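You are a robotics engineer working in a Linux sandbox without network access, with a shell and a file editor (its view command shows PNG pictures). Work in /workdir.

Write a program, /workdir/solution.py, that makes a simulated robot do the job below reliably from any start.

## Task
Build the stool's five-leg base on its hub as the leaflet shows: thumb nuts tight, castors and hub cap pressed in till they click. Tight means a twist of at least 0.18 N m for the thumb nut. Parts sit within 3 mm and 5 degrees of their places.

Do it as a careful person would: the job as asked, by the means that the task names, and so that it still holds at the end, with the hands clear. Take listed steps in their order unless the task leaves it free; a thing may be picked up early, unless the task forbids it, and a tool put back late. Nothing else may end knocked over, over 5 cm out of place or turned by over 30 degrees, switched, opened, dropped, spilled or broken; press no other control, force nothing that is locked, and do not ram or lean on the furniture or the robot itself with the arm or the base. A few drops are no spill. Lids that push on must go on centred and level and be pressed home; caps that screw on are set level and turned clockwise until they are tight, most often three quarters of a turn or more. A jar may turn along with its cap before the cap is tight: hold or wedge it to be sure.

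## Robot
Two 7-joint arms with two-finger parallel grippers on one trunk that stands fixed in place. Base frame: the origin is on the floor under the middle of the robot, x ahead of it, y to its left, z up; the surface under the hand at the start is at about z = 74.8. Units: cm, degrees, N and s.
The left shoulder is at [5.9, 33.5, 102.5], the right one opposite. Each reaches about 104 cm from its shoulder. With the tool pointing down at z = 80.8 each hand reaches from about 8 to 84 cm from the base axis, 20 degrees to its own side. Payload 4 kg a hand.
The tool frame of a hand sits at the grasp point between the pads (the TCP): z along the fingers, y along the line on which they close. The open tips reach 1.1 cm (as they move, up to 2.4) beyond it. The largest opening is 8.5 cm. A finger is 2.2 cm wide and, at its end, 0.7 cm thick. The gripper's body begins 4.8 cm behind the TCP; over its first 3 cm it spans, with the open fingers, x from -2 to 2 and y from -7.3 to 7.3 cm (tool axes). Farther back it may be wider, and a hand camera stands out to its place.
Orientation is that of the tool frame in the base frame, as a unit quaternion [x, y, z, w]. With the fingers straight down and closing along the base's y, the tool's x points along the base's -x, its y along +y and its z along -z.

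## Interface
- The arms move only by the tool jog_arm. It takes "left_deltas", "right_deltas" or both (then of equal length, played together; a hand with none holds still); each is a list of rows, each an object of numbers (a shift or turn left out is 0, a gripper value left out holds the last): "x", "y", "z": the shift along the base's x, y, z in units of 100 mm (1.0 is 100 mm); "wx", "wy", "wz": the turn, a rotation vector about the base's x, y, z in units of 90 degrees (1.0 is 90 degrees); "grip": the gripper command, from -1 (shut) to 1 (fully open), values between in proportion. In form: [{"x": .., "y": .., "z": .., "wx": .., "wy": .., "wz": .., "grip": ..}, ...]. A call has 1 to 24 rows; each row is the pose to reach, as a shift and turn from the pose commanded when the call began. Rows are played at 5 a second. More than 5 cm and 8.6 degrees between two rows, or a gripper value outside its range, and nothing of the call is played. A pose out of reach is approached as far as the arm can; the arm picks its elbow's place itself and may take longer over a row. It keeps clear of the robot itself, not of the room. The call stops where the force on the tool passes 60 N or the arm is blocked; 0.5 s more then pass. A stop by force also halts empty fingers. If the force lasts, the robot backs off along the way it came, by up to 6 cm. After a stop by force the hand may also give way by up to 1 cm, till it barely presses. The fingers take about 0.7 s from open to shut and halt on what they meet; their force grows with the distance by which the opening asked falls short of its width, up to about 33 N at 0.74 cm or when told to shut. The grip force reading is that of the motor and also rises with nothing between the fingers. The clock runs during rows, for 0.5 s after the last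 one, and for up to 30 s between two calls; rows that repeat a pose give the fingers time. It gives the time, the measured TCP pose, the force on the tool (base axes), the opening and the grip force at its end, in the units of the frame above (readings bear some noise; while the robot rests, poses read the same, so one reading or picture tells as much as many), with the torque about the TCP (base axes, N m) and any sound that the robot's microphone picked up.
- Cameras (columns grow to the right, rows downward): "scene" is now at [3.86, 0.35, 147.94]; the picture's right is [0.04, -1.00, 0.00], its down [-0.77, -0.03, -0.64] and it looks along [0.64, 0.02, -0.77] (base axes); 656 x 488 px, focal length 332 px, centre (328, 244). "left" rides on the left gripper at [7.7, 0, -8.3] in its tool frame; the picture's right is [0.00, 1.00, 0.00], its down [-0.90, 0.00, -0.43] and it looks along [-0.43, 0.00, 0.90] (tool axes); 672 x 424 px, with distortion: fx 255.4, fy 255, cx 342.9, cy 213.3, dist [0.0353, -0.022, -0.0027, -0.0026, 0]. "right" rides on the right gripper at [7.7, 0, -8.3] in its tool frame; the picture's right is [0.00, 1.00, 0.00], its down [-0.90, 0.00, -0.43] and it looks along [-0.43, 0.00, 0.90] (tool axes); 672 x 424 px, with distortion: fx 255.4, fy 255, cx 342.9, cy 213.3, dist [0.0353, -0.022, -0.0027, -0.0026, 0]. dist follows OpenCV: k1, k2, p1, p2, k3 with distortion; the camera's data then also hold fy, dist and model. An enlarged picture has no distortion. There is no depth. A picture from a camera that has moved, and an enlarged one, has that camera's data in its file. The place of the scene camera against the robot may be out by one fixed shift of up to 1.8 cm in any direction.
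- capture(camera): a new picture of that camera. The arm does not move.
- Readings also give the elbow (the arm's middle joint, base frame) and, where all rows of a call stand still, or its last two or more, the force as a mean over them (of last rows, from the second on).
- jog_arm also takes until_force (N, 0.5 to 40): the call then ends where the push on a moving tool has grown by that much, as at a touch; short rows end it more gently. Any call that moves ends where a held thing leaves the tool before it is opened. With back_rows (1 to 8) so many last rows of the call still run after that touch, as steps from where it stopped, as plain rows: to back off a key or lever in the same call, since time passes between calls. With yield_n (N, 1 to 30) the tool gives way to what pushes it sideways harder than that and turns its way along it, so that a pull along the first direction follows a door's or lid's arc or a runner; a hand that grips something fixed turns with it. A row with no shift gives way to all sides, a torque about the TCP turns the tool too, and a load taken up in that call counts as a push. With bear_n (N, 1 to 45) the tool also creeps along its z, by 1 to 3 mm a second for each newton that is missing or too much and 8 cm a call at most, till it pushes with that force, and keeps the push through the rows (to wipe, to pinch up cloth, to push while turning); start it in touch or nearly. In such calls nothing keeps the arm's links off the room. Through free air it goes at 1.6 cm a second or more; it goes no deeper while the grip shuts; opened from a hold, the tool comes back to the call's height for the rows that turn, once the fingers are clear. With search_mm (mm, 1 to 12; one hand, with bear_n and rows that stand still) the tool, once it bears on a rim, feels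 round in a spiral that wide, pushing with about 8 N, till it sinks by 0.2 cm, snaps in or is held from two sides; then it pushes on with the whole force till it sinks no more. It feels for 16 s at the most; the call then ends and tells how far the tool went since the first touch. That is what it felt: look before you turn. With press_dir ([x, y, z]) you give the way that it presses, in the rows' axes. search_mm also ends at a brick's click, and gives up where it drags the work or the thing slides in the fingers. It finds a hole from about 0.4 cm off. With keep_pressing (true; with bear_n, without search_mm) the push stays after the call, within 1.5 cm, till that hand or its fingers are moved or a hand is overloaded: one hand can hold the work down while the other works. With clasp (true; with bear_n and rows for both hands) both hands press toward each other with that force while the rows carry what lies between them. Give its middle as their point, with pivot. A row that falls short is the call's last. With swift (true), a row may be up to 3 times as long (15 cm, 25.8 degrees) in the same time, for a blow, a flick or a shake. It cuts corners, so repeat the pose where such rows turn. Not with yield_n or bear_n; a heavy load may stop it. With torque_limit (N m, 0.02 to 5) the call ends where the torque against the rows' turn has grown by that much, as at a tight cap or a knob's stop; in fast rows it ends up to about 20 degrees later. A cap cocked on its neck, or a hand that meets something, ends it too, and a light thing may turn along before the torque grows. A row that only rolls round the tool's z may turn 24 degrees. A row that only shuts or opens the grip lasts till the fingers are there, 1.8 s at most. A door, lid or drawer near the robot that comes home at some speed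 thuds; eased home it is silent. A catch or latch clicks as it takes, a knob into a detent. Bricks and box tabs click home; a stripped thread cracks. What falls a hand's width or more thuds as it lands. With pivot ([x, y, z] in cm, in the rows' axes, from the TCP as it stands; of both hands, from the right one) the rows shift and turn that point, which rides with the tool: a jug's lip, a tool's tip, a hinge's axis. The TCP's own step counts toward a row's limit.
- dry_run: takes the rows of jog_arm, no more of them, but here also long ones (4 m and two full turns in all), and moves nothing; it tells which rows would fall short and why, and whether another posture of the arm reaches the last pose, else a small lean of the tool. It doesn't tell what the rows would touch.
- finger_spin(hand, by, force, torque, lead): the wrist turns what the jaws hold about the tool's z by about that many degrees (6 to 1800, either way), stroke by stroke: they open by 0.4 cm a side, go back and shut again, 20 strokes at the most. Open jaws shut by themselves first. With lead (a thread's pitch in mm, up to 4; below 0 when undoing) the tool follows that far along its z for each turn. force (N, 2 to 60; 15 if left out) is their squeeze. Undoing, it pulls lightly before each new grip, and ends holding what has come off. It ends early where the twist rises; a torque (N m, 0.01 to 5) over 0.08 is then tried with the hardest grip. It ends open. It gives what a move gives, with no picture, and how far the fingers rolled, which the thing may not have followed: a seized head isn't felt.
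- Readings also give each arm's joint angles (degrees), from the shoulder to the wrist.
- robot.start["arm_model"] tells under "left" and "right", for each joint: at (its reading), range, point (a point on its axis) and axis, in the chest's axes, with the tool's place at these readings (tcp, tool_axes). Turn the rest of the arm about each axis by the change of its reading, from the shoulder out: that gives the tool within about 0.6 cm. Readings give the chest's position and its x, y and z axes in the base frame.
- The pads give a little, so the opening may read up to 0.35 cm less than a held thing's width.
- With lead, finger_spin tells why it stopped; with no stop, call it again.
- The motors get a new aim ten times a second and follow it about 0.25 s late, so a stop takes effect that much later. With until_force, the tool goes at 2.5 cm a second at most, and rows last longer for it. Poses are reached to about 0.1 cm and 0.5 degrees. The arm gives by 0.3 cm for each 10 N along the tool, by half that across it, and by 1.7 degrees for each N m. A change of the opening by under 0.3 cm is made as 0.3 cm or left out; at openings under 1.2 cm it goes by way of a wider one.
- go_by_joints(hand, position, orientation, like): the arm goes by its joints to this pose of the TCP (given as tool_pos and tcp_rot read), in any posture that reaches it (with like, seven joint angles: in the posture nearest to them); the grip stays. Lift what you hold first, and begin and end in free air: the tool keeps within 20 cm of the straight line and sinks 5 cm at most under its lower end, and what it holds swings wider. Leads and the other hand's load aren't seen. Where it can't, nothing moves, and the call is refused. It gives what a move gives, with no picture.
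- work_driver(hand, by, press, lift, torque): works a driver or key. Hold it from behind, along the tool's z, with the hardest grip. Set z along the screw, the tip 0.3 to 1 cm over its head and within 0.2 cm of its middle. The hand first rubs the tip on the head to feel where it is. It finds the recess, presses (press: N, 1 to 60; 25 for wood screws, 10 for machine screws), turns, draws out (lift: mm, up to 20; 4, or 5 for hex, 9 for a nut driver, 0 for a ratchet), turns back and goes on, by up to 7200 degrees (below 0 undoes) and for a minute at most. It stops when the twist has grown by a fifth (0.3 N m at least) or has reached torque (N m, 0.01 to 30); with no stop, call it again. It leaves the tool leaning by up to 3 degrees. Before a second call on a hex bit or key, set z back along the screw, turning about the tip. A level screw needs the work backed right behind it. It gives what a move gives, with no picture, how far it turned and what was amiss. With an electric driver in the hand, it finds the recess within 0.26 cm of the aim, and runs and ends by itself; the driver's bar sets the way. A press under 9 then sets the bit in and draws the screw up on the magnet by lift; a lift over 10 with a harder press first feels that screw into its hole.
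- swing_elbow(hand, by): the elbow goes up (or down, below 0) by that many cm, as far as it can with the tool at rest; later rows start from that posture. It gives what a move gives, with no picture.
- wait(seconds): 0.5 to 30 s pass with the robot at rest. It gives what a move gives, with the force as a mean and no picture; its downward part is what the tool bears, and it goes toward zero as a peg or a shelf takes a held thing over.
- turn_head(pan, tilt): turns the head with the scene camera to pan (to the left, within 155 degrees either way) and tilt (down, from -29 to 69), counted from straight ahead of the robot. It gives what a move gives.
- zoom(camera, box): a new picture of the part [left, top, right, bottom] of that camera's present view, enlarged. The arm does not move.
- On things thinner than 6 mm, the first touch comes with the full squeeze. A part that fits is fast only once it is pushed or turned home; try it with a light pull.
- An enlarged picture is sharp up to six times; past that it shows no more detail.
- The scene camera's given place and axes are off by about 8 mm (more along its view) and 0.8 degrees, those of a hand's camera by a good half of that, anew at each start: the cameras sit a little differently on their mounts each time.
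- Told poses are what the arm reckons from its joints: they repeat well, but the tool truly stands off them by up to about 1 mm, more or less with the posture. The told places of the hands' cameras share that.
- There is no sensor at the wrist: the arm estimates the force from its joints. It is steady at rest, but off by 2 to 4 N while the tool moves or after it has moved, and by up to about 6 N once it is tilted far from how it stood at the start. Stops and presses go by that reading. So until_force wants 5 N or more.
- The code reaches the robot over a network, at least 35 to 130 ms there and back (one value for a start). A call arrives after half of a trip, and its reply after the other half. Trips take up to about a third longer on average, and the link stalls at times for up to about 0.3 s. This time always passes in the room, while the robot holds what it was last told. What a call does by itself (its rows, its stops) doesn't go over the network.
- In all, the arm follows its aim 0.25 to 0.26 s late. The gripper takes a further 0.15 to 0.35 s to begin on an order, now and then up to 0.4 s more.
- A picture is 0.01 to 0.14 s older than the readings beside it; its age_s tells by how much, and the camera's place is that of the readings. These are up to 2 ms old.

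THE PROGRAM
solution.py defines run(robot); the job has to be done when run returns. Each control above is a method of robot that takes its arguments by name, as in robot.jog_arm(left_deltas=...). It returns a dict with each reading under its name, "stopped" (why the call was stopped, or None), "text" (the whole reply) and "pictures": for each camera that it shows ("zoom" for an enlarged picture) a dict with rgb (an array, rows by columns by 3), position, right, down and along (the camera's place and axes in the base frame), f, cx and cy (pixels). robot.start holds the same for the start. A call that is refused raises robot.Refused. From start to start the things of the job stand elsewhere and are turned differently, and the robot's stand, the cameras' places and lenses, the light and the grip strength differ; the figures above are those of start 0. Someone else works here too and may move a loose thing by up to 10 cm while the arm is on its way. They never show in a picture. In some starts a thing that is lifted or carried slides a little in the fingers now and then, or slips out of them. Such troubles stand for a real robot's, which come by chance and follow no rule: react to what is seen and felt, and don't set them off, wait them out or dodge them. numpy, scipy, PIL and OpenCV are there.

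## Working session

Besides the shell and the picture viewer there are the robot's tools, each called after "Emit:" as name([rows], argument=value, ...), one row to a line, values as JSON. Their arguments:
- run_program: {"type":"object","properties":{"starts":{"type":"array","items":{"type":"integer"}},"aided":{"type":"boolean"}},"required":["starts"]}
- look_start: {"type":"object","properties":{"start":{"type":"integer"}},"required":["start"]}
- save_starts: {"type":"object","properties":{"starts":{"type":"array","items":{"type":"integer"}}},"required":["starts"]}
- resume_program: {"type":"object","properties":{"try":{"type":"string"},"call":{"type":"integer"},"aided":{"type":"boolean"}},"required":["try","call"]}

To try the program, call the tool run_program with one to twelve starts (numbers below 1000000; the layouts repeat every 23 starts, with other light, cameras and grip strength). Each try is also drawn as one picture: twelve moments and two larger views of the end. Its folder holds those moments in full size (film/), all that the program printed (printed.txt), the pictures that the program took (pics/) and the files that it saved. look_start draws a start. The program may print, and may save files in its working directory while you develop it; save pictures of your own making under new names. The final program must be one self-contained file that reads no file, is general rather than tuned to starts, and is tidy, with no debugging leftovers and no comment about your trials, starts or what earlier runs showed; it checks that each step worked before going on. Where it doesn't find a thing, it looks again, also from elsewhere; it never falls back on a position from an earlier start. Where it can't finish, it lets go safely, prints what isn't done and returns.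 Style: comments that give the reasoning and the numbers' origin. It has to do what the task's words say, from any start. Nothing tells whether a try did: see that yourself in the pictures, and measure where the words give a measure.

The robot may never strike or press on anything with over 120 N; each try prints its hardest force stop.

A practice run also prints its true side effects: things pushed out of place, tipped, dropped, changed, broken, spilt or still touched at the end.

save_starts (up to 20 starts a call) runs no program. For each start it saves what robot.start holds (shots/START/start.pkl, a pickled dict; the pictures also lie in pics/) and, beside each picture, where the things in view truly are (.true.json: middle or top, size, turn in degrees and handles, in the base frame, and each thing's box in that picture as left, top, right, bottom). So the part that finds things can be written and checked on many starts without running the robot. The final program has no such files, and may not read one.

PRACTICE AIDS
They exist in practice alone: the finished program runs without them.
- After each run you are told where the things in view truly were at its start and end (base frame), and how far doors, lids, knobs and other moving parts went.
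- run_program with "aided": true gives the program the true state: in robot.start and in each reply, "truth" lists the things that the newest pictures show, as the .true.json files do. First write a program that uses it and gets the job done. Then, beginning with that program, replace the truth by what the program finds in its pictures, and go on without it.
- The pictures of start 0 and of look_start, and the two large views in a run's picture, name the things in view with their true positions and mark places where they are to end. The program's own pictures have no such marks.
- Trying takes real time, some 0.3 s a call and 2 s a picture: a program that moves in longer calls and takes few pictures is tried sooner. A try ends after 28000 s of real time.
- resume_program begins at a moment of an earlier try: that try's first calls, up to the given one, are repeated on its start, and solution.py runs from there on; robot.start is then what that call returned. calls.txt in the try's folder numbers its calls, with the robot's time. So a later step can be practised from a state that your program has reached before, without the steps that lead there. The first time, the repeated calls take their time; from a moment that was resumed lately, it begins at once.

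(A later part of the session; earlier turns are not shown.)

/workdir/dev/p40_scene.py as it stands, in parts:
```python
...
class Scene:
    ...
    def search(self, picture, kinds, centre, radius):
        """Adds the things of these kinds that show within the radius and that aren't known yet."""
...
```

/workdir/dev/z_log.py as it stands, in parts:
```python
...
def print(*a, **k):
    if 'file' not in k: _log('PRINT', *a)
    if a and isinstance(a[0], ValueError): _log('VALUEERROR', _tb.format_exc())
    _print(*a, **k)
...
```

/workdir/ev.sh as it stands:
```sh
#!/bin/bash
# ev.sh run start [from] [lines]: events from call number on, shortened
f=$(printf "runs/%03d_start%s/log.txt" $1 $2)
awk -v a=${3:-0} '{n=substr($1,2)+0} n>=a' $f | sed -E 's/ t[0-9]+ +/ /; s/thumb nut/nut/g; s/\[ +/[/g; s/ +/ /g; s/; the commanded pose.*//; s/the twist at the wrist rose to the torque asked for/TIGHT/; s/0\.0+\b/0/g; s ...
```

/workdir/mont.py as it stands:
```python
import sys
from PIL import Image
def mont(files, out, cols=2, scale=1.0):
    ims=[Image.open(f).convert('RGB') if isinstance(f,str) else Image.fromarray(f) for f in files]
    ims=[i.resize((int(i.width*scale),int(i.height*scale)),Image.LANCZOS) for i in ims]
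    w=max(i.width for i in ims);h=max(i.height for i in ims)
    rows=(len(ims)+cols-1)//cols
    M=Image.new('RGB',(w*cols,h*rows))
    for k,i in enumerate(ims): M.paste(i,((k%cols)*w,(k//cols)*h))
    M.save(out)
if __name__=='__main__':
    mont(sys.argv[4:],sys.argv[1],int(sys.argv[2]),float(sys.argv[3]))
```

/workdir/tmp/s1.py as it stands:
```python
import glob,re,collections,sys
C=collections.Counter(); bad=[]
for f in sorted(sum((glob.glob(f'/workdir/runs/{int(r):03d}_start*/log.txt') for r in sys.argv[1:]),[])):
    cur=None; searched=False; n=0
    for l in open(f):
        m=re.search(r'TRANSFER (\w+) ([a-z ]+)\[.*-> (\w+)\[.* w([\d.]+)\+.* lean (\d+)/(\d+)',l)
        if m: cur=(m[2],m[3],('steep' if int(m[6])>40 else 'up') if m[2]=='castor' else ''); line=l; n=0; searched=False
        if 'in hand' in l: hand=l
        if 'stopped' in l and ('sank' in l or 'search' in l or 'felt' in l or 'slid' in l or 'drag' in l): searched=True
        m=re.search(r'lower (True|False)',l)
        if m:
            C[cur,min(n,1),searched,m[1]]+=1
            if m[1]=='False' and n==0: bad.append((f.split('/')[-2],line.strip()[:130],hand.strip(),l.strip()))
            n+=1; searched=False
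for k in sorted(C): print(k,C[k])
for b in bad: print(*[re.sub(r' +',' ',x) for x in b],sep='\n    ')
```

```bash
cd /workdir; cat > tmp/s2.py <<'E'
import glob,re,sys,numpy as np
rows=[]
for f in sorted(sum((glob.glob(f'/workdir/runs/{int(r):03d}_start*/log.txt') for r in sys.argv[1:]),[])):
    first=False
    for l in open(f):
        m=re.search(r'TRANSFER (\w+) ([a-z ]+)\[.*-> (\w+)\[.* w([\d.]+)\+.* lean (\d+)/(\d+)',l)
        if m: cur=m; first=True
        m=re.search(r'in hand \[(.*?)\]',l)
        if m and first:
            v=np.array(m[1].split(),float); first=False
            if np.linalg.norm(v[:3])>.45 or np.linalg.norm(v[3:])>6: print(f.split('/')[-2],l.split()[0],cur[2],cur[3],cur[4],cur[5],cur[6],v,l.split('true')[-1].strip())
            rows.append(v)
        if 'slipped' in l or "doesn't sit" in l or 'fell short' in l: print('     ',f.split('/')[-2],l.strip()[:110],cur[2],cur[3],cur[4],cur[5],cur[6])
print(len(rows))
E
python tmp/s2.py 18 19 20 21 22; ls runs/022_start50/film | head -20
```

```text
018_start12 #145 castor kit 4.4 3 45 [-0.37 -0.04  0.22 -0.02 18.35 -0.29] #145 t245    in hand [-0.37 -0.04  0.22 -0.02 18.35 -0.29] goal [-0.15 -0.05 -0.  ]
018_start12 #292 castor kit 4.8 12 0 [-0.01 -0.37  0.11 -6.86  0.05 -0.95] #292 t456    in hand [-0.01 -0.37  0.11 -6.86  0.05 -0.95] goal [-0.11  0.01 -0.  ]
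      018_start12 #339 t564 PRINT a part slipped out of the fingers castor kit 4.4 32 15
018_start12 #985 castor kit 4.4 3 0 [-0.12 -0.08  1.11 -0.7   1.08 -0.46] #985 t1517    in hand [-0.12 -0.08  1.11 -0.7   1.08 -0.46] goal [-0. -0. -0.]
      018_start12 #1271 t1896 PRINT the castor doesn't sit in the fingers as it should; it goes back to be taken anew castor kit 4.4 3 0
018_start12 #1274 castor kit 4.4 3 0 [-0.48  0.    0.51  0.81 15.4  -0.11] #1274 t1897    in hand [-0.48  0.    0.51  0.81 15.4  -0.11] goal [-0.01 -0.02 -0.  ]
      018_start12 #1349 t2024 PRINT a part slipped out of the fingers leg hub 2.5 37 30
      018_start12 #1400 t2102 PRINT a part slipped out of the fingers clamp ring hub 5.7 0 0
018_start14 #760 hub cap hub 4.7 8 0 [ 0.26 -0.02  0.21  0.77 -9.77  0.54] #760 t2082    in hand [ 0.26 -0.02  0.21  0.77 -9.77  0.54] goal [0.03 0.05 0.01]
018_start18 #359 leg hub 2.9 12 0 [-0.07  0.31  0.1   7.15  0.39 -0.24] #359 t595    in hand [-0.07  0.31  0.1   7.15  0.39 -0.24] goal [0.01 0.01 0.  ]
      018_start18 #385 t644 PRINT a part slipped out of the fingers clamp ring hub 5.7 0 0
      021_start21 #246 t437 PRINT a part slipped out of the fingers leg hub 3.0 0 0
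021_start21 #289 leg hub 3.0 0 0 [ 0.02  0.05  0.86  0.61  0.36 -0.04] [ 0.17  0.05 -0.11]/1
      021_start21 #400 t664 PRINT a part slipped out of the fingers clamp ring hub 5.7 0 0
      021_start22 #203 t362 PRINT a part slipped out of the fingers castor kit 4.3 30 64
021_start22 #747 castor kit 4.8 45 45 [-1.01  0.04  0.88  0.46 -0.27 -0.72] [-0.04 -0.16 -0.06]/1
021_start23 #250 leg hub 3.0 0 0 [-0.47  0.02  0.21  0.19 -4.16 -0.16] [ 0.03  0.04 -0.04]/5
      021_start36 #209 t377 PRINT a part slipped out of the fingers leg hub 3.0 0 0
      021_start36 #282 t484 PRINT a part slipped out of the fingers leg hub 3.0 0 0
      021_start36 #308 t523 PRINT a part slipped out of the fingers leg hub 3.0 0 0
021_start36 #865 hub cap hub 4.7 8 0 [ 0.29  0.    0.16 -0.47 -9.66 -0.63] #865 t2275    in hand [ 0.29  0.    0.16 -0.47 -9.66 -0.63] goal [0.01 0.02 0.01]
      021_start37 #815 t2289 PRINT the left arm fell short of a pose castor kit 4.8 30 60
      021_start41 #178 t312 PRINT a part slipped out of the fingers castor kit 4.8 30 60
      021_start41 #412 t670 PRINT a part slipped out of the fingers clamp ring hub 5.7 0 0
021_start41 #803 castor leg 4.4 3 0 [-0.12  0.    0.77  0.02  1.41 -0.3 ] [-0.09 -0.17 -0.14]/1
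021_start41 #838 hub cap hub 4.7 0 0 [ 0.18 -0.03  0.44  0.05 -1.11  0.63] #838 t2176    in hand [ 0.18 -0.03  0.44  0.05 -1.11  0.63] goal [0.   0.04 0.01]
021_start42 #940 hub cap hub 4.7 8 0 [ 0.34 -0.01  0.2  -1.95 -8.67 -1.41] #940 t2440    in hand [ 0.34 -0.01  0.2  -1.95 -8.67 -1.41] goal [ 0.02 -0.05 -0.  ]
      022_start47 #457 t932 PRINT a part slipped out of the fingers thumb nut hub 2.6 0 0
022_start47 #682 castor leg 4.4 3 0 [-0.16  0.02  0.62 -0.08  1.17 -0.31] [ 0.05 -0.08 -0.03]/1
      022_start48 #429 t714 PRINT a part slipped out of the fingers clamp ring hub 5.7 0 0
      022_start48 #587 t1636 PRINT a part slipped out of the fingers thumb nut free 2.6 15 15
022_start49 #787 castor kit 4.4 18 15 [ 0.08  0.04  0.62  0.25 -0.   -0.4 ] [ 0.08 -0.02 -0.23]/3
022_start50 #606 castor leg 4.4 3 0 [-0.12 -0.03  0.81 -0.61  2.54  0.91] [ 0.14 -0.22  0.04]/0
      022_start50 #777 t2221 PRINT the left arm fell short of a pose; it goes back to be taken anew castor leg 4.4 12 15
      022_start50 #778 t2225 PRINT the left arm fell short of a pose castor leg 4.4 12 15
022_start50 #859 castor free 4.4 23 15 [ 0.05 -0.06  0.1  -0.68 -7.65 -1.21] [-0.   -0.01 -0.43]/90
022_start52 #204 leg hub 3.0 0 0 [ 0.55  0.01  0.09  0.36  3.36 -0.36] [-0.08 -0.03 -0.06]/3
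      022_start53 #651 t2019 PRINT the right arm fell short of a pose castor leg 4.4 18 15
022_start54 #816 hub cap hub 4.7 9 0 [ 0.36  0.01  0.16 -0.45 -9.77 -2.03] #816 t2311    in hand [ 0.36  0.01  0.16 -0.45 -9.77 -2.03] goal [ 0.03 -0.02  0.  ]
022_start55 #389 clamp ring hub 5.7 0 0 [ 0.1   0.    0.5  -0.4  -2.52  0.34] [-0.09 -0.08 -0.09]/3
      022_start56 #389 t704 PRINT a part slipped out of the fingers leg hub 3.0 0 0
022_start57 #829 hub cap hub 4.7 8 0 [ 0.37 -0.08  0.28 -1.97 -8.26 -1.56] #829 t2338    in hand [ 0.37 -0.08  0.28 -1.97 -8.26 -1.56] goal [ 0.01  0.01 -0.  ]
022_start61 #440 thumb nut free 2.6 15 15 [ 0.04  0.03  0.58  0.39 -3.9   0.33] [ 0.06  0.11 -0.12]/1
022_start61 #640 castor kit 4.4 30 61 [-1.   -0.08  0.64  0.25 15.23  6.9 ] [ 0.38 -0.19 -0.14]/6
      022_start61 #648 t1962 PRINT the castor doesn't sit in the fingers as it should; it goes back to be taken anew castor kit 4.4 30 61
873
00_0s.png
01_62s.png
02_123s.png
03_188s.png
04_308s.png
05_479s.png
06_853s.png
07_1208s.png
08_1547s.png
09_1840s.png
10_2241s.png
11_2740s.png
```

```bash
cd /workdir; python tmp/s1.py 19 20 21 22 | cut -c1-200; cat dev/lab.py
```

```text
(('castor', 'free', 'steep'), 0, False, 'True') 1
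(('castor', 'free', 'up'), 0, False, 'True') 30
(('castor', 'kit', 'steep'), 0, False, 'False') 2
(('castor', 'kit', 'steep'), 0, False, 'True') 72
(('castor', 'kit', 'steep'), 0, True, 'False') 6
(('castor', 'kit', 'steep'), 0, True, 'True') 27
(('castor', 'kit', 'steep'), 1, False, 'False') 3
(('castor', 'kit', 'steep'), 1, False, 'True') 5
(('castor', 'kit', 'steep'), 1, True, 'False') 4
(('castor', 'kit', 'steep'), 1, True, 'True') 2
(('castor', 'kit', 'up'), 0, False, 'True') 4
(('castor', 'kit', 'up'), 0, True, 'True') 1
(('castor', 'leg', 'up'), 0, False, 'True') 96
(('castor', 'leg', 'up'), 0, True, 'False') 1
(('castor', 'leg', 'up'), 0, True, 'True') 3
(('castor', 'leg', 'up'), 1, False, 'True') 1
(('clamp ring', 'hub', ''), 0, False, 'True') 21
(('hub cap', 'free', ''), 0, False, 'True') 12
(('hub cap', 'hub', ''), 0, False, 'True') 18
(('hub cap', 'hub', ''), 0, True, 'True') 1
(('leg', 'hub', ''), 0, False, 'True') 101
(('leg', 'hub', ''), 0, True, 'False') 5
(('leg', 'hub', ''), 1, False, 'True') 5
(('leg', 'hub', ''), 1, True, 'False') 1
(('thumb nut', 'free', ''), 0, False, 'True') 57
(('thumb nut', 'hub', ''), 0, False, 'True') 98
(('thumb nut', 'hub', ''), 0, True, 'True') 7
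021_start21
    #173 t312 TRANSFER left castor[40.1 9.1 77.5]/90 e0.88 -> kit[ 65. -20. 80.] c5.9 w4.3+2.0 lean 30/64
    #187 t339 in hand [-0.04 -0.01 -0.07 0.03 0.24 -0.21] goal [-0.19 -0.03 -0.03] true[ 0.01 -0.08 -0.08]/0
    #192 t362 lower False [-0.15 -0.1 1.75 -0.53 -0.24 -3.75] F [0.2, -2.0, 5.1]
021_start21
    #824 t2278 TRANSFER left castor[ 69.8 -34.3 77.1]/90 e0.88 -> kit[ 48. -18. 80.] c3.0 w4.8+2.0 lean 45/45
    #835 t2301 in hand [ 0.03 0.14 0.06 0.54 -1.14 2.48] goal [-0.13 0.1 -0.04] true[ 0.21 -0.12 -0.11]/0
    #840 t2313 lower False [ 0.19 -0.27 -0.19 -0.26 1.16 -0.52] F [-2.6, -1.4, 1.2]
021_start22
    #343 t566 TRANSFER left leg[80.8 37.7 75.2]/0 e0.81 -> hub[57. -0. 78.] c2.2 w3.0+2.0 lean 12/0
    #354 t583 in hand [ 0.08 -0.28 0.11 -5.76 -0.29 0.16] goal [-0.02 0.01 -0. ] true[-0.09 -0.2 0.06]/12
    #359 t592 lower False [ 0.1 0.17 1.96 -0.08 0.93 -1.49] F [-1.0, 1.2, 1.5]
021_start35
    #180 t338 TRANSFER right castor[ 41.8 -10.5 77.3]/90 e0.83 -> kit[ 57. -30. 80.] c4.8 w4.3+2.0 lean 30/64
    #193 t358 in hand [ 0.08 0.01 -0.13 0.13 -0.46 0.01] goal [ 0.13 0.03 -0.01] true[ 0.13 0.09 -0.03]/0
    #197 t378 lower False [0.12 0.03 3.56 0.05 0.38 0.5 ] F [0.4, -1.2, 2.4]
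021_start35
    #248 t490 TRANSFER left castor[58.5 -5.7 77.3]/90 e0.73 -> kit[ 59. -28. 80.] c5.9 w4.6+1.3 lean 30/60
    #260 t510 in hand [ 0.1 -0.12 -0.07 -0.4 -0.34 -1.39] goal [ 0.01 -0.04 0. ] true[ 0.08 -0.06 -0.07]/0
    #265 t528 lower False [-0.03 -0.4 1.53 -1.86 0.69 2.49] F [-0.8, -3.4, 0.6]
021_start35
    #417 t780 TRANSFER right leg[68.6 33. 75.1]/0 e0.93 -> hub[ 52. -10. 78.] c7.5 w2.5+1.3 lean 37/30
    #429 t796 in hand [-0.07 -0.07 0.39 2.35 -0.25 5.39] goal [-0.06 0.01 0. ] true[0.42 0.05 0.11]/12
    #435 t814 lower False [ 0.22 0.32 0.67 0.43 0.59 -3.89] F [-0.1, 0.8, -0.9]
021_start41
    #362 t584 TRANSFER left leg[56.4 15.1 75.3]/0 e0.66 -> hub[47. -5. 78.] c2.0 w2.9+2.0 lean 12/0
    #373 t599 in hand [-0.08 0.07 -0.02 0.39 -0.05 -0.03] goal [ 0.01 -0.02 0.01] true[ 0.25 0. -0.08]/12
    #378 t610 lower False [ 0.16 -0.19 1.41 -0.68 -0.43 1.28] F [0.3, -1.3, 0.8]
022_start47
    #360 t624 TRANSFER right leg[39.8 10.2 75.2]/0 e0.76 -> hub[ 52. -10. 78.] c1.8 w3.0+2.0 lean 12/0
    #372 t641 in hand [-0.03 0.03 0.11 0.26 -0.11 -0.42] goal [-0.03 0.01 -0. ] true[-0.13 -0. 0.06]/12
    #377 t654 lower False [ 0.21 0.16 1.67 0.43 -0.88 -1.27] F [0.7, -1.0, 0.2]
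022_start49
    #95 t180 TRANSFER right castor[ 35.1 -15.7 76.8]/98 e0.70 -> kit[ 65. -20. 80.] c3.5 w4.8+2.0 lean 40/60
    #107 t200 in hand [ 0.06 -0.01 0.01 0.11 -0.56 -0.59] goal [ 0.01 -0.13 -0. ] true[-0. -0.21 0.14]/3
    #112 t217 lower False [-0.3 -0.12 -0.21 -0.02 -0.42 1.75] F [-2.4, 1.1, 1.1]
022_start50
    #249 t424 TRANSFER left leg[80.1 45.5 75.3]/0 e0.87 -> hub[51. 7. 78.] c2.5 w3.0+2.0 lean 12/0
    #261 t442 in hand [-0.23 0.05 0.13 1.9 -0.29 -0.31] goal [-0.04 -0. 0. ] true[0.09 0.09 0.02]/12
    #266 t449 lower False [ 0.1 -0.01 2.59 0.01 1.14 -0.31] F [0.6, -0.9, 0.2]
022_start50
    #971 t2559 TRANSFER right castor[ 40. -15.7 78.6]/7 e0.57 -> leg[75. 10. 83.] c1.6 w4.4+2.0 lean 23/30
    #984 t2582 in hand [ 0.15 -0.03 0.18 -0.02 -1.14 -0.42] goal [-0.01 0.01 0.01] true[ 0.04 -0.1 -0.08]/7
    #989 t2595 lower False [-0.29 -0.05 0.61 0.9 1.2 -0.23] F [-0.8, 2.9, -0.4]
022_start56
    #268 t508 TRANSFER left castor[49.6 7.5 77.3]/90 e0.65 -> kit[ 71. -25. 80.] c9.1 w4.4+2.0 lean 30/61
    #280 t528 in hand [ 0.13 0.01 -0.14 -0.05 -0.33 -0.08] goal [-0.2 -0.02 -0. ] true[-0.13 -0.02 -0.03]/1
    #285 t543 lower False [-0.06 0.28 1.08 -0.61 0.27 -0.72] F [-2.0, -2.6, 0.4]
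022_start61
    #628 t1924 TRANSFER right castor[ 77.2 -16.4 76.2]/90 e0.88 -> kit[ 48. -16. 80.] c6.7 w4.4+2.0 lean 30/61
    #640 t1946 in hand [-1. -0.08 0.64 0.25 15.23 6.9 ] goal [-0.01 0.01 -0. ] true[ 0.38 -0.19 -0.14]/6
    #645 t1960 lower False [-0. -0.28 1.38 -0.61 0.35 -1.62] F [-0.8, -0.4, 1.5]
022_start61
    #674 t2033 TRANSFER right castor[ 77.3 -16.7 76.3]/89 e0.76 -> kit[ 40. -16. 80.] c6.4 w4.4+2.0 lean 29/61
    #686 t2053 in hand [-0.01 -0.02 0.04 -0.14 0.35 0.7 ] goal [-0. -0.06 -0.02] true[ 0.06 0.17 -0.13]/1
    #691 t2073 lower False [ 0.52 -0.39 -0.68 -2.56 -0.62 3. ] F [-0.2, 1.2, 2.4]
import sys,glob,pickle,time,json
sys.path.insert(0,'/workdir')
from mont import mont
for f in sorted(glob.glob('/workdir/dev/p[0-9][0-9]_*.py')): exec(compile(open(f).read(),f,'exec'))
np.set_printoptions(precision=2,suppress=True,linewidth=170)
def load(run,start='*'):
    S=pickle.load(open(sorted(glob.glob(f'/workdir/runs/{run:03d}_start{start}'))[0]+'/shots.pkl','rb'))
    return {s['tag']:s for s in S}
def overlay(scene,pic,tile=0,things=None,grip=False,scale=1,bright=1):
    im=np.clip(pic.tiles[tile][1]*pic.balance*bright,0,255).astype(np.uint8)
    im=cv2.resize(im,None,fx=scale,fy=scale,interpolation=cv2.INTER_CUBIC)
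    B=[(t.kind.shape,t.pose) for t in (scene.things if things is None else things)]+([pic.gripper] if grip and pic.gripper else [])
    for sh,T in B:
        if sh is (pic.gripper or [0])[0]: P=sh.edge_points[sh.cast(carried(inverse(T),pic.eye),sh.edge_points-carried(inverse(T),pic.eye))[0]>.99]
        else: P=sh.outline(carried(inverse(T),pic.eye),2000)[0]
        for u in (pic.pixels(pic.slopes(carried(T,P)),tile)*scale-.5): cv2.circle(im,(int(u[0]*16),int(u[1]*16)),8,(255,0,255),-1,cv2.LINE_AA,4)
    return im
def top(scene,pic,c=(60,0),half=(36,70),size=.1,things=None):
    x,y=np.meshgrid(np.arange(half[0],-half[0],-size)+c[0],np.arange(half[1],-half[1],-size)+c[1],indexing='ij')
    z=scene.table_height+1.5
    im=np.clip(pic.colours(np.stack([x,y,0*x+z],-1))[0],0,255).astype(np.uint8)
    def px(P):
        P=pic.eye+(P-pic.eye)*((z-pic.eye[2])/(P[:,2:]-pic.eye[2])); return np.c_[(half[1]+c[1]-P[:,1])/size,(half[0]+c[0]-P[:,0])/size]
    for t in (scene.things if things is None else things):
        sh=t.kind.shape
        for u in px(carried(t.pose,sh.outline(carried(inverse(t.pose),pic.eye),2000)[0])): cv2.circle(im,(int(u[0]*16),int(u[1]*16)),6,(255,0,255),-1,cv2.LINE_AA,4)
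    cv2.polylines(im,[px(np.c_[scene.table,[scene.table_height]*4]).astype(np.int32)],True,(255,255,0))
    return im
def head(s):
    S=load(10 if s in(3,8,9) else 11,s); pic=Picture(Camera('scene'),S['full'])
    for t in S:
        if t[0]=='t' and t!='truth': pic.add(S[t])
    tr=S['truth']['truth']
    while isinstance(tr,dict): tr=tr.get('things') or tr.get('scene')
    return S,pic,tr

def tpose(t):
    return np.array(t['centre'])
NAMES={'stool leg':LEG,'clamp ring':RING,'thumb nut':NUT,'stool castor':CASTOR,'hub cap':CAP}
def tcentre(th):
    return carried(th.pose,{LEG:(6.25,0,1.2),CASTOR:(0,0,-1.4),NUT:(0,0,1.2),RING:(0,0,.6),CAP:(0,0,.9)}[th.kind])
def survey0(s):
    S,pic,tr=head(s); sc=Scene(0)
    pic.set_balance(sc); sc.find_table(pic); pic.set_balance(sc)
    sc.search(pic,FIXTURES,(60,0),75); pic.set_balance(sc)
    sc.refresh(pic,np.array([60.,0,75]),65)
    return S,pic,tr,sc
def compare(sc,tr,tol=.6,ttol=8,align=True):
    pairs=[]; out=[]
    for t in tr:
        k=NAMES.get(t['name']); L=sc.all(k)
        if not L: out.append('MISSING '+t['name']); continue
        th=min(L,key=lambda th:np.linalg.norm(tcentre(th)-t['centre'])); pairs.append((t,th,tcentre(th)-t['centre']))
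    D=np.array([p[2] for p in pairs]); A=np.array([[1,*p[0]['centre'][:2]] for p in pairs])
    if align:
        w=(np.linalg.norm(D-np.median(D,0),axis=1)<1.5)*1.
        for _ in range(4):
            R=D-A@np.linalg.lstsq(A*w[:,None],D*w[:,None],rcond=None)[0]; w=1/(1+(np.linalg.norm(R,axis=1)/.3)**2)
        D=R
    for (t,th,_),d in zip(pairs,D):
        tilt=angle_between(th.pose[:3,2],EZ); dy=wrapped(heading(th.pose[:3,0])-t['yaw']) if th.kind is LEG else 0
        if np.linalg.norm(d)>tol or abs(tilt-t['tilt'])>ttol or abs(dy)>4: out.append('%s@%s d%s tilt %.0f/%d dy %.0f c%.1f e%.2f'%(th.kind.name,t['centre'],d.round(1),tilt,t['tilt'],dy,th.colour,th.edges))
    return out

KINDS={k.name:k for k in FIXTURES+PARTS}
def look(run,start,n):
    fs=sorted(glob.glob(f'/workdir/runs/{run:03d}_start{start}/look*.pkl')); f=min(fs,key=lambda f:abs(int(f[-8:-4])-n))
    d=pickle.load(open(f,'rb')); sc=Scene(d.get('bearing',-36 if int(start)%23==17 else 0)); sc.table,sc.table_height=d['table'],d['h']
    for name,T,fixed,e in d['things']:
        t=Thing(KINDS[name],T); t.fixed=fixed; t.edges=t.trust=e; sc.things.append(t)
    sc.ground=Heights(sc,[t for t in sc.things if t.fixed])
    tiles=[dict(s,rgb=cv2.imdecode(s['rgb'],1)) for s in d['tiles']]
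    cam=Camera(d['cam']); cam.mount=d['mount']
    pic=Picture(cam,tiles[0],d['offset'],(gripper_shape(round(d['opening'],1)),d['tool']) if d['tool'] is not None else None)
    for s in tiles[1:]: pic.add(s)
    pic.set_balance(sc)
    if d['tool'] is None: pic.set_balance(sc)
    return sc,pic,d
def desc(t): return 'None' if t is None else '%s%s/%.0f s%.1f c%.2f e%.2f'%(t.kind.name,t.centre.round(1),angle_between(t.pose[:3,2],EZ),t.score,t.colour,t.edges)
def near(sc,kind,p): return min(sc.all(kind),key=lambda t:np.linalg.norm(t.centre[:len(p)]-p))
def show(ims,cols=2,name='a',width=560):
    ims=[cv2.resize(i,(width,int(i.shape[0]*width/i.shape[1])),interpolation=cv2.INTER_AREA) for i in ims]
    h=max(i.shape[0] for i in ims); ims=[np.pad(i,((0,h-i.shape[0]),(0,0),(0,0))) for i in ims]
    while len(ims)%cols: ims.append(0*ims[0])
    cv2.imwrite(f'/workdir/tmp/{name}.png',np.vstack([np.hstack(ims[k:k+cols]) for k in range(0,len(ims),cols)])[...,::-1])
```

```bash
cd /workdir; cat > tmp/s3.py <<'E'
import glob,re,sys,numpy as np
for d in sorted(sum((glob.glob(f'/workdir/runs/{int(r):03d}_start*') for r in sys.argv[1:]),[])):
    try: calls={int(l.split()[0]):l for l in open(d+'/calls.log')}
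    except: continue
    first=False
    for l in open(d+'/log.txt'):
        m=re.search(r'TRANSFER (\w+) ([a-z ]+)\[.*-> (\w+)\[.* w([\d.]+)\+.* lean (\d+)/(\d+)',l)
        if m: cur=m; k=0
        if 'in hand' in l: hand=l
        m=re.search(r'#(\d+) .*lower (True|False) \[(.*?)\]',l)
        if m and cur[2]=='castor' and cur[3]=='kit':
            n=int(m[1]); k+=1
            if 'search_mm' in calls[n-1]:
                P=lambda c:np.array(re.search(r' p\[(.*?)\]',calls[c])[1].split(','),float)
                v=np.array(m[3].split(),float)
                print(d[-11:],n,'w'+cur[4],cur[6],'try',k,m[2],'gap0 %.2f'%(v[2]+P(n-2)[2]-P(n)[2]),'gap %.2f'%v[2],'xy',v[:2],re.search(r'F\[.*?\]',calls[n-2])[0],re.sub(r'.*q\[.*?\]','',calls[n-1]).strip()[:70])
E
python tmp/s3.py 19 20 21 22
```

```text
021_start21 162 w4.4 61 try 1 True gap0 1.85 gap -0.08 xy [0.26 0.16] F[2.7, 0.3, 0.3] stopped in row 1 (left hand): it sank and bears again, or is held from
021_start21 192 w4.3 64 try 1 False gap0 1.92 gap 1.75 xy [-0.15 -0.1 ] F[-1.5, -2.3, 2.3] {'the left tool went since the first touch': [-0.06, 0.01, -0.16]}
021_start21 201 w4.3 64 try 2 True gap0 1.95 gap 0.01 xy [0.2  0.05] F[-1.3, -1.1, 0.1] stopped in row 1 (left hand): it sank and bears again, or is held from
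021_start21 840 w4.8 45 try 1 False gap0 1.84 gap -0.19 xy [ 0.19 -0.27] F[-2.8, -3.8, 1.8] stopped in row 1 (left hand): it sank and bears again, or is held from
021_start22 158 w4.8 60 try 1 True gap0 1.99 gap 0.01 xy [-0.09 -0.04] F[0.2, 2.0, 5.0] stopped in row 1 (right hand): it sank and bears again, or is held fro
021_start23 174 w4.4 61 try 1 True gap0 1.98 gap -0.05 xy [-0.16 -0.07] F[1.1, -2.2, -3.1] stopped in row 1 (right hand): it sank and bears again, or is held fro
021_start23 688 w4.8 45 try 1 True gap0 0.65 gap -0.03 xy [-0.01 -0.16] F[0.5, 4.1, -3.1] stopped in row 1 (left hand): it sank and bears again, or is held from
021_start35 169 w4.4 61 try 1 True gap0 1.91 gap -0.12 xy [0.25 0.1 ] F[3.4, -1.9, 0.8] stopped in row 1 (right hand): it sank and bears again, or is held fro
021_start35 197 w4.3 64 try 1 False gap0 3.61 gap 3.56 xy [0.12 0.03] F[-1.5, 0.3, 1.9] {'the right tool went since the first touch': [0.1, -0.08, -0.02]}
021_start35 204 w4.3 64 try 2 False gap0 3.50 gap 3.51 xy [0.4  0.09] F[0.0, -0.9, 0.3] {'the right tool went since the first touch': [-0.18, 0.0, 0.0]}
021_start35 211 w4.3 64 try 3 False gap0 3.58 gap 3.53 xy [-0.03  0.25] F[-0.5, -0.8, 3.1] {'the right tool went since the first touch': [0.19, -0.1, -0.06]}
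021_start35 265 w4.6 60 try 1 False gap0 2.30 gap 1.53 xy [-0.03 -0.4 ] F[-1.5, -2.9, 2.6] stopped in row 1 (left hand): it sank and bears again, or is held from
021_start35 801 w4.3 64 try 1 True gap0 1.89 gap 0.01 xy [-0.12 -0.02] F[4.0, 1.6, -2.9] stopped in row 1 (right hand): it sank and bears again, or is held fro
021_start36 163 w4.3 64 try 1 True gap0 2.07 gap 0.03 xy [-0.21  0.17] F[-3.8, -1.2, 0.1] stopped in row 1 (right hand): it sank and bears again, or is held fro
021_start37 121 w4.8 60 try 1 True gap0 1.82 gap -0.10 xy [ 0.16 -0.03] F[1.6, -0.2, -2.2] {'the right tool went since the first touch': [-0.1, 0.0, -0.08]}
021_start37 807 w4.8 60 try 1 True gap0 1.79 gap 0.02 xy [-0.21  0.11] F[0.7, 5.5, -0.1] {'the left tool went since the first touch': [0.11, 0.22, 0.04]}
021_start40 699 w4.3 64 try 1 True gap0 1.80 gap -0.11 xy [-0.06 -0.08] F[1.9, -1.6, 0.4] stopped in row 1 (right hand): it sank and bears again, or is held fro
021_start41 149 w4.6 60 try 1 True gap0 2.00 gap -0.07 xy [-0.09  0.21] F[-0.1, -1.0, -0.4] stopped in row 1 (right hand): it sank and bears again, or is held fro
021_start41 244 w4.8 60 try 1 True gap0 1.99 gap -0.00 xy [0.16 0.03] F[-2.4, -4.0, 2.3] stopped in row 1 (right hand): it sank and bears again, or is held fro
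021_start41 690 w4.8 60 try 1 True gap0 2.05 gap 0.02 xy [-0.19 -0.15] F[0.9, -3.7, 1.4] stopped in row 1 (right hand): it sank and bears again, or is held fro
021_start41 772 w4.3 64 try 1 True gap0 1.90 gap -0.03 xy [-0.07  0.07] F[2.4, -3.2, 1.0] stopped in row 1 (right hand): it sank and bears again, or is held fro
021_start42 140 w4.3 64 try 1 True gap0 1.39 gap -0.10 xy [ 0.32 -0.01] F[5.2, 1.6, -1.7] {'the right tool went since the first touch': [0.34, 0.31, -0.14]}
022_start47 135 w4.3 64 try 1 True gap0 1.76 gap 0.01 xy [-0.25  0.  ] F[0.6, 1.4, -0.9] {'the right tool went since the first touch': [0.15, -0.07, 0.06]}
022_start47 192 w4.3 64 try 1 True gap0 2.06 gap 0.00 xy [-0.16  0.15] F[-0.1, 1.6, 2.3] stopped in row 1 (right hand): it sank and bears again, or is held fro
022_start47 219 w4.3 64 try 1 True gap0 2.04 gap -0.00 xy [-0.14 -0.07] F[0.6, -0.5, 0.5] stopped in row 1 (right hand): it sank and bears again, or is held fro
022_start47 718 w4.8 45 try 1 True gap0 1.91 gap -0.10 xy [ 0.24 -0.02] F[0.9, -2.2, 0.5] stopped in row 1 (right hand): it sank and bears again, or is held fro
022_start48 190 w4.4 61 try 1 True gap0 2.05 gap -0.04 xy [-0.06 -0.01] F[-1.3, 1.4, 1.1] stopped in row 1 (right hand): it sank and bears again, or is held fro
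022_start49 112 w4.8 60 try 1 False gap0 0.61 gap -0.21 xy [-0.3  -0.12] F[2.7, 1.6, 1.3] stopped in row 1 (right hand): it sank and bears again, or is held fro
022_start49 120 w4.8 60 try 2 False gap0 1.79 gap -0.19 xy [-0.22 -0.12] F[-0.8, 1.1, 3.2] stopped in row 1 (right hand): it sank and bears again, or is held fro
022_start49 128 w4.8 60 try 3 True gap0 1.87 gap 0.14 xy [-0.35 -0.06] F[-0.3, 0.9, 2.7] stopped in row 1 (right hand): it sank and bears again, or is held fro
022_start49 175 w4.8 45 try 1 True gap0 1.86 gap -0.06 xy [0.22 0.13] F[1.6, 0.9, 0.6] {'the left tool went since the first touch': [0.13, 0.04, -0.1]}
022_start49 815 w4.4 0 try 1 True gap0 2.00 gap 0.01 xy [-0.09  0.12] F[0.5, 0.6, 1.3] stopped in row 1 (left hand): it sank and bears again, or is held from
022_start51 135 w4.8 60 try 1 True gap0 1.80 gap -0.17 xy [-0.27 -0.11] F[-0.5, 2.5, 6.1] stopped in row 1 (right hand): it sank and bears again, or is held fro
022_start51 166 w4.8 60 try 1 True gap0 2.06 gap 0.05 xy [0.31 0.4 ] F[1.2, 0.1, -1.2] stopped in row 1 (left hand): it sank and bears again, or is held from
022_start51 721 w4.8 45 try 1 True gap0 1.87 gap -0.14 xy [ 0.23 -0.13] F[-0.9, 2.9, 0.3] stopped in row 1 (right hand): it sank and bears again, or is held fro
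022_start52 97 w4.8 60 try 1 True gap0 1.96 gap -0.04 xy [ 0.27 -0.05] F[2.7, 2.7, -0.6] stopped in row 1 (right hand): it sank and bears again, or is held fro
022_start52 154 w4.3 64 try 1 True gap0 1.99 gap -0.06 xy [0.38 0.12] F[-0.9, -4.3, -2.4] stopped in row 1 (left hand): it sank and bears again, or is held from
022_start52 691 w4.8 60 try 1 True gap0 1.88 gap -0.02 xy [-0.04  0.01] F[-1.0, 2.1, -2.7] {'the right tool went since the first touch': [-0.01, -0.04, -0.06]}
022_start53 131 w4.6 60 try 1 True gap0 1.92 gap -0.11 xy [-0.01 -0.31] F[-1.3, 2.7, 1.6] stopped in row 1 (right hand): it sank and bears again, or is held fro
022_start53 158 w4.6 60 try 1 True gap0 2.00 gap 0.01 xy [-0.15 -0.42] F[-0.6, 2.5, 1.5] {'the right tool went since the first touch': [-0.06, 0.3, -0.05]}
022_start54 626 w4.3 64 try 1 True gap0 1.98 gap -0.03 xy [-0.09  0.13] F[-2.6, 2.7, -0.5] stopped in row 1 (right hand): it sank and bears again, or is held fro
022_start55 707 w4.8 60 try 1 True gap0 1.95 gap -0.02 xy [-0.03 -0.14] F[3.4, -2.0, 1.9] stopped in row 1 (right hand): it sank and bears again, or is held fro
022_start56 245 w4.3 64 try 1 True gap0 2.03 gap 0.02 xy [-0.17 -0.02] F[0.8, 0.1, 1.0] stopped in row 1 (right hand): it sank and bears again, or is held fro
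022_start56 285 w4.4 61 try 1 False gap0 2.05 gap 1.08 xy [-0.06  0.28] F[-1.6, -2.1, 2.7] stopped in row 1 (left hand): it sank and bears again, or is held from
022_start56 292 w4.4 61 try 2 False gap0 1.81 gap 0.89 xy [0.37 1.21] F[-1.1, -1.8, 3.8] stopped in row 1 (left hand): it sank and bears again, or is held from
022_start56 299 w4.4 61 try 3 False gap0 2.90 gap 1.06 xy [0.24 1.86] F[-1.4, -2.2, 0.1] stopped in row 1 (left hand): it sank and bears again, or is held from
022_start56 825 w4.3 64 try 1 True gap0 1.89 gap -0.02 xy [-0.12  0.23] F[-0.4, 1.7, -0.7] {'the right tool went since the first touch': [-0.18, -0.13, -0.06]}
022_start56 917 w4.4 45 try 1 True gap0 2.03 gap 0.05 xy [-0.09 -0.1 ] F[1.7, 1.1, -0.1] stopped in row 1 (right hand): it sank and bears again, or is held fro
022_start57 115 w4.8 60 try 1 True gap0 1.94 gap -0.07 xy [-0.02 -0.26] F[-1.2, -2.6, 0.2] stopped in row 1 (right hand): it sank and bears again, or is held fro
022_start57 146 w4.3 64 try 1 True gap0 0.68 gap -0.17 xy [0.18 0.07] F[-1.3, 0.4, -2.2] {'the right tool went since the first touch': [-0.25, -0.1, -0.14]}
022_start61 117 w4.8 60 try 1 True gap0 2.06 gap -0.01 xy [0.32 0.29] F[-0.6, -0.1, -0.7] {'the left tool went since the first touch': [0.24, -0.05, -0.1]}
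022_start61 645 w4.4 61 try 1 False gap0 2.01 gap 1.38 xy [-0.   -0.28] F[-0.4, 1.4, 4.1] stopped in row 1 (right hand): it sank and bears again, or is held fro
022_start61 691 w4.4 61 try 1 False gap0 2.14 gap -0.68 xy [ 0.52 -0.39] F[-0.9, 0.7, 4.1] stopped in row 1 (right hand): it sank and bears again, or is held fro
022_start61 699 w4.4 61 try 2 False gap0 1.89 gap 1.28 xy [-0.26  0.06] F[-0.4, -0.4, 3.0] stopped in row 1 (right hand): it sank and bears again, or is held fro
022_start61 753 w4.8 45 try 1 True gap0 1.79 gap -0.12 xy [0.4  0.09] F[8.3, 2.0, -1.9] {'the right tool went since the first touch': [0.2, 0.1, -0.1]}
```

```bash
cd /workdir; sed -n 188,216p runs/021_start35/calls.log | cut -c1-260; ./ev.sh 21 35 175 14 200; ./ev.sh 22 53 640 8 200;  sed -n 647,656p runs/022_start53/calls.log | cut -c1-260; sed -n 812,818p runs/021_start37/calls.log | cut -c1-260
```

```text
188 t349 jog_arm right 1  grip 0.0 p[40.26, -8.83, 80.17] F[1.2, -0.9, 0.4] T[0.21, 0.04, 0.04] w4.28 q[72, 39, 22, 117, 34, 30, -120]  
189 t351 jog_arm right 6 {'until_force': 11} p[40.27, -8.82, 81.68] F[2.3, -1.2, -2.2] T[0.24, 0.03, 0.02] w4.28 q[72, 37, 21, 117, 34, 32, -119]  
190 t355 jog_arm right 15  p[53.8, -19.73, 86.15] F[0.0, 1.8, -1.5] T[-0.1, -0.23, 0.11] w4.28 q[-17, 34, -28, 111, -10, 23, -41]  
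191 t358 jog_arm right 15  p[57.34, -33.44, 84.33] F[-1.7, -0.6, 8.3] T[0.01, -0.21, 0.19] w4.28 q[-50, 72, -43, 74, -19, 71, -24]  
192 t358 capture   {'camera': 'right'}  {'taken': ''}
193 t358 zoom   {'camera': 'right'}  {'1.71 times; it has an f, cx and cy of its own': ''}
194 t359 jog_arm right 1  p[57.44, -33.36, 84.35] F[-6.2, -3.8, 27.9] T[0.2, 0.16, 0.27] w4.28 q[-49, 72, -42, 74, -19, 72, -24]  
195 t361 jog_arm right 23 {'until_force': 6} p[57.47, -33.31, 84.39] F[-1.5, 0.3, 1.9] T[-0.02, -0.33, 0.03] w4.28 q[-49, 72, -42, 74, -19, 71, -24] stopped in row 4 (right hand): the force on the tool changed by as much as was asked; the commanded pose now li
196 t378 jog_arm right 1 {'bear_n': 8, 'press_dir': [0, 0, -1], 'search_mm': 3} p[57.45, -33.34, 84.36] F[-0.1, -0.3, 4.6] T[0.26, -0.19, 0.27] w4.28 q[-49, 71, -41, 76, -20, 70, -23]  {'the right tool went since the first touch': [0.1, -0.08, -0.02]}
197 t378 jog_arm right 1  p[57.38, -33.29, 84.34] F[0.4, -1.2, 2.4] T[0.33, -0.24, 0.41] w4.28 q[-48, 71, -41, 74, -20, 71, -23]  
198 t379 jog_arm right 2 {'until_force': 11} p[57.42, -33.32, 84.34] F[0.4, -1.1, 9.0] T[0.45, -0.12, 0.36] w4.28 q[-48, 71, -41, 74, -20, 72, -23]  
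199 t379 capture   {'camera': 'right'}  {'taken': ''}
200 t379 zoom   {'camera': 'right'}  {'1.71 times; it has an f, cx and cy of its own': ''}
201 t381 jog_arm right 1  p[57.45, -33.34, 84.28] F[-4.0, -4.9, 29.7] T[0.37, 0.18, 0.32] w4.28 q[-48, 72, -41, 74, -20, 72, -23]  
202 t382 jog_arm right 23 {'until_force': 6} p[57.48, -33.37, 84.29] F[0.0, -0.9, 0.3] T[0.16, -0.17, 0.33] w4.28 q[-48, 72, -40, 74, -20, 72, -23] stopped in row 3 (right hand): the force on the tool changed by as much as was asked; the commanded pose now lie
203 t399 jog_arm right 1 {'bear_n': 8, 'press_dir': [0, 0, -1], 'search_mm': 3} p[57.25, -33.3, 84.33] F[3.1, 3.0, 6.5] T[0.09, -0.34, 0.26] w4.28 q[-48, 70, -40, 75, -22, 71, -22]  {'the right tool went since the first touch': [-0.18, 0.0, 0.0]}
204 t400 jog_arm right 1  p[57.15, -33.44, 84.3] F[1.7, 2.4, 4.2] T[-0.17, -0.24, 0.18] w4.28 q[-48, 71, -39, 74, -21, 72, -22]  
205 t401 jog_arm right 2 {'until_force': 11} p[57.14, -33.43, 84.3] F[0.0, 0.3, 10.6] T[-0.24, -0.24, 0.12] w4.28 q[-48, 71, -39, 74, -21, 72, -22]  
206 t401 capture   {'camera': 'right'}  {'taken': ''}
207 t401 zoom   {'camera': 'right'}  {'1.70 times; it has an f, cx and cy of its own': ''}
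208 t402 jog_arm right 1  p[57.37, -33.57, 84.28] F[-5.9, -4.7, 31.8] T[0.03, 0.37, 0.14] w4.28 q[-48, 71, -39, 73, -22, 73, -22]  
209 t403 jog_arm right 23 {'until_force': 6} p[57.47, -33.48, 84.35] F[-0.5, -0.8, 3.1] T[0.01, -0.09, 0.26] w4.28 q[-48, 71, -39, 74, -22, 72, -22] stopped in row 4 (right hand): the force on the tool changed by as much as was asked; the commanded pose now li
210 t420 jog_arm right 1 {'bear_n': 8, 'press_dir': [0, 0, -1], 'search_mm': 3} p[57.68, -33.56, 84.3] F[-1.4, 0.0, 6.1] T[0.06, -0.11, 0.15] w4.28 q[-48, 70, -38, 74, -23, 72, -21]  {'the right tool went since the first touch': [0.19, -0.1, -0.06]}
211 t421 jog_arm right 1  p[57.6, -33.5, 84.3] F[-0.4, 0.5, 2.5] T[0.11, -0.11, 0.17] w4.28 q[-47, 71, -38, 73, -22, 73, -21]  
212 t422 jog_arm right 2 {'until_force': 11} p[57.71, -33.59, 84.3] F[-2.6, -0.7, 10.5] T[0.1, -0.07, 0.05] w4.28 q[-47, 71, -38, 73, -22, 74, -21]  
213 t426 jog_arm right 15  p[53.64, -19.9, 85.65] F[-1.3, 0.6, -1.7] T[0.0, -0.29, -0.1] w4.28 q[-14, 33, -24, 111, -15, 23, -36]  
214 t429 jog_arm right 15  p[40.19, -8.82, 80.91] F[1.1, 0.1, -1.3] T[0.21, -0.01, 0.03] w4.28 q[78, 40, 29, 118, 26, 28, -112]  
215 t429 capture   {'camera': 'right'}  {'taken': ''}
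216 t429 zoom   {'camera': 'right'}  {'1.75 times; it has an f, cx and cy of its own': ''}
#180 TRANSFER right castor[41.8 -10.5 77.3]/90 e0.83 -> kit[57. -30 80.] c4.8 w4.3+2.0 lean 30/64
#187 between True e0.83 [-0.03 0.05 0.13] 1.1 true[0.07 0.05 0.1 ]/90
#193 in hand [0.08 0.01 -0.13 0.13 -0.46 0.01] goal [0.13 0.03 -0.01] true[0.13 0.09 -0.03]/0
#197 lower False [0.12 0.03 3.56 0.05 0.38 0.5 ] F [0.4, -1.2, 2.4]
#200 in hand [0.02 0.01 -0.03 0.11 0.19 0.29] goal [0.14 -0.04 -0.02] true[0.14 0.04 0.01]/1
#204 lower False [0.4 0.09 3.51 0.09 -0.33 0.64] F [1.7, 2.4, 4.2]
#207 in hand [-0.04 0 0.01 -0.17 0.2 0.49] goal [0.13 -0.03 -0.01] true[0.08 0.04 -0.05]/1
#211 lower False [-0.03 0.25 3.53 0.17 -0.11 0.4 ] F [-0.4, 0.5, 2.5]
#212 PRINT the castor doesn't go in; it goes back to be taken anew
#216 in hand [0.08 0.03 -0.11 0.29 -0.47 1.18] goal [0 0 0.] true[0.16 0.1 -0.03]/91
#219 lower True [0.04 0.15 0 0.2 0.22 0.13] F [1.2, -1.2, 0.4]
#223 study castor[41.8 -10.5 77.3]/90 e0.55
#236 cross 3 castor[41.7 -10.5 77.4]/90 e0.72 [0 1. 0.] true[0.17 0.05 0.02]/90
#236 inspect right castor[41.7 -10.5 77.4]/90 e0.72 -> kit[57. -30 80.] c6.5 w4.4+2.0 lean 30/61
#644 sits True e0.87 [0.02 -0.04 0.11] 1.1 true[-0.01 -0.22 -0.08]/0
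#644 inspect right castor[43.4 14.2 77.1]/106 e0.71 -> kit[67. -10 80.] c7.4 w4.8+2.0 lean 49/60
#651 PRINT the right arm fell short of a pose
#651 inspect right castor[43.4 14.2 77.1]/106 e0.71 -> kit[60 -10 80.] c7.0 w4.3+2.0 lean 41/64
#656 TRANSFER right castor[43.7 13.9 77.2]/106 e0.58 -> kit[60 -10 80.] c5.5 w4.3+2.0 lean 42/64
#661 between True e0.63 [-0.18 0.26 0.18] 1.2 true[-0.11 0.36 0.18]/106
#667 in hand [0.11 0.17 -0.3 3.49 0.42 -1.07] goal [0.11 0.24 0 ] true[0.02 -0.04 -0.14]/4
#670 lower True [-0.18 0.01 0.06 -0.19 0.19 -0.31] F [0.7, 3.5, 0.3]
647 t2004 dry_run right 12   {'every row is in reach': ''}
648 t2006 jog_arm right 1  grip 6.8 p[30.09, -73.02, 98.84] F[1.2, 0.6, 1.7] T[-0.37, 0.21, -0.08] w6.83 q[-48, 24, 17, 87, -8, 70, 76]  
649 t2011 jog_arm right 18  p[54.95, -46.63, 93.26] F[-2.6, 0.0, 0.5] T[-0.11, -0.14, -0.14] w6.83 q[-9, 23, 5, 103, 5, 38, 60]  
650 t2015 jog_arm right 18  p[46.17, -8.94, 89.87] F[0.4, 2.1, 1.1] T[-0.39, 0.35, -0.38] w6.83 q[57, 28, 13, 108, 32, 42, 5]  
651 t2019 jog_arm right 18  p[37.06, 17.3, 83.02] F[-2.8, 1.6, 1.8] T[-0.12, 0.17, -0.2] w6.83 q[82, 62, 5, 64, 42, 77, 28]  {'right hand out of reach, approached as far as the arm can': 'row 17 (row 17: the arm would meet the other arm; short by 0.8 cm and 1.
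652 t2019 dry_run right 12   {'every row is in reach': ''}
653 t2023 jog_arm right 1  grip 6.3 p[37.08, 17.31, 83.1] F[-2.4, 1.5, 2.1] T[-0.11, 0.21, -0.21] w6.36 q[82, 62, 5, 64, 42, 77, 28]  
654 t2025 jog_arm right 10  p[37.82, 19.88, 85.19] F[-1.3, -1.0, 1.2] T[-0.04, 0.14, -0.05] w6.36 q[76, 71, 5, 34, 30, 98, 20]  
655 t2025 capture   {'camera': 'right'}  {'taken': ''}
656 t2025 zoom   {'camera': 'right'}  {'2.85 times; it has an f, cx and cy of its own': ''}
812 t2283 dry_run left 12   {'every row is in reach': ''}
813 t2284 jog_arm left 1  grip 6.4 p[40.27, -18.51, 82.82] F[1.3, 3.0, 0.1] T[-0.39, 0.13, 0.2] w6.4 q[93, 74, 34, 54, 25, 77, 65]  
814 t2285 jog_arm left 16  p[40.26, -18.5, 83.19] F[2.5, 4.5, 1.1] T[-0.48, 0.4, -0.31] w6.4 q[93, 74, 34, 54, 25, 77, 65]  {'left hand out of reach, approached as far as the arm can': 'row 1 (row 1: the arm would meet the other arm; short by 2.5 cm and 0.0 de
815 t2289 jog_arm left 15  p[42.42, -17.58, 85.42] F[2.1, 3.4, 1.9] T[-0.92, 0.45, 0.24] w6.4 q[65, 82, 14, 2, 11, 118, 54]  
816 t2294 jog_arm left 17  p[41.92, 16.32, 91.23] F[1.9, 2.3, 2.1] T[-0.59, 0.34, 0.2] w6.4 q[31, 26, -10, 104, 25, 60, 12]  
817 t2298 jog_arm left 17  p[48.03, 50.42, 94.82] F[2.1, 3.0, -0.3] T[-0.53, 0.12, 0.34] w6.4 q[-17, 22, 0, 100, 10, 54, 50]  
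818 t2302 jog_arm left 17  p[26.55, 74.77, 99.0] F[0.8, 2.5, -0.4] T[-0.64, 0.05, 0.22] w6.4 q[-56, 24, 12, 86, -5, 70, 74]  
```

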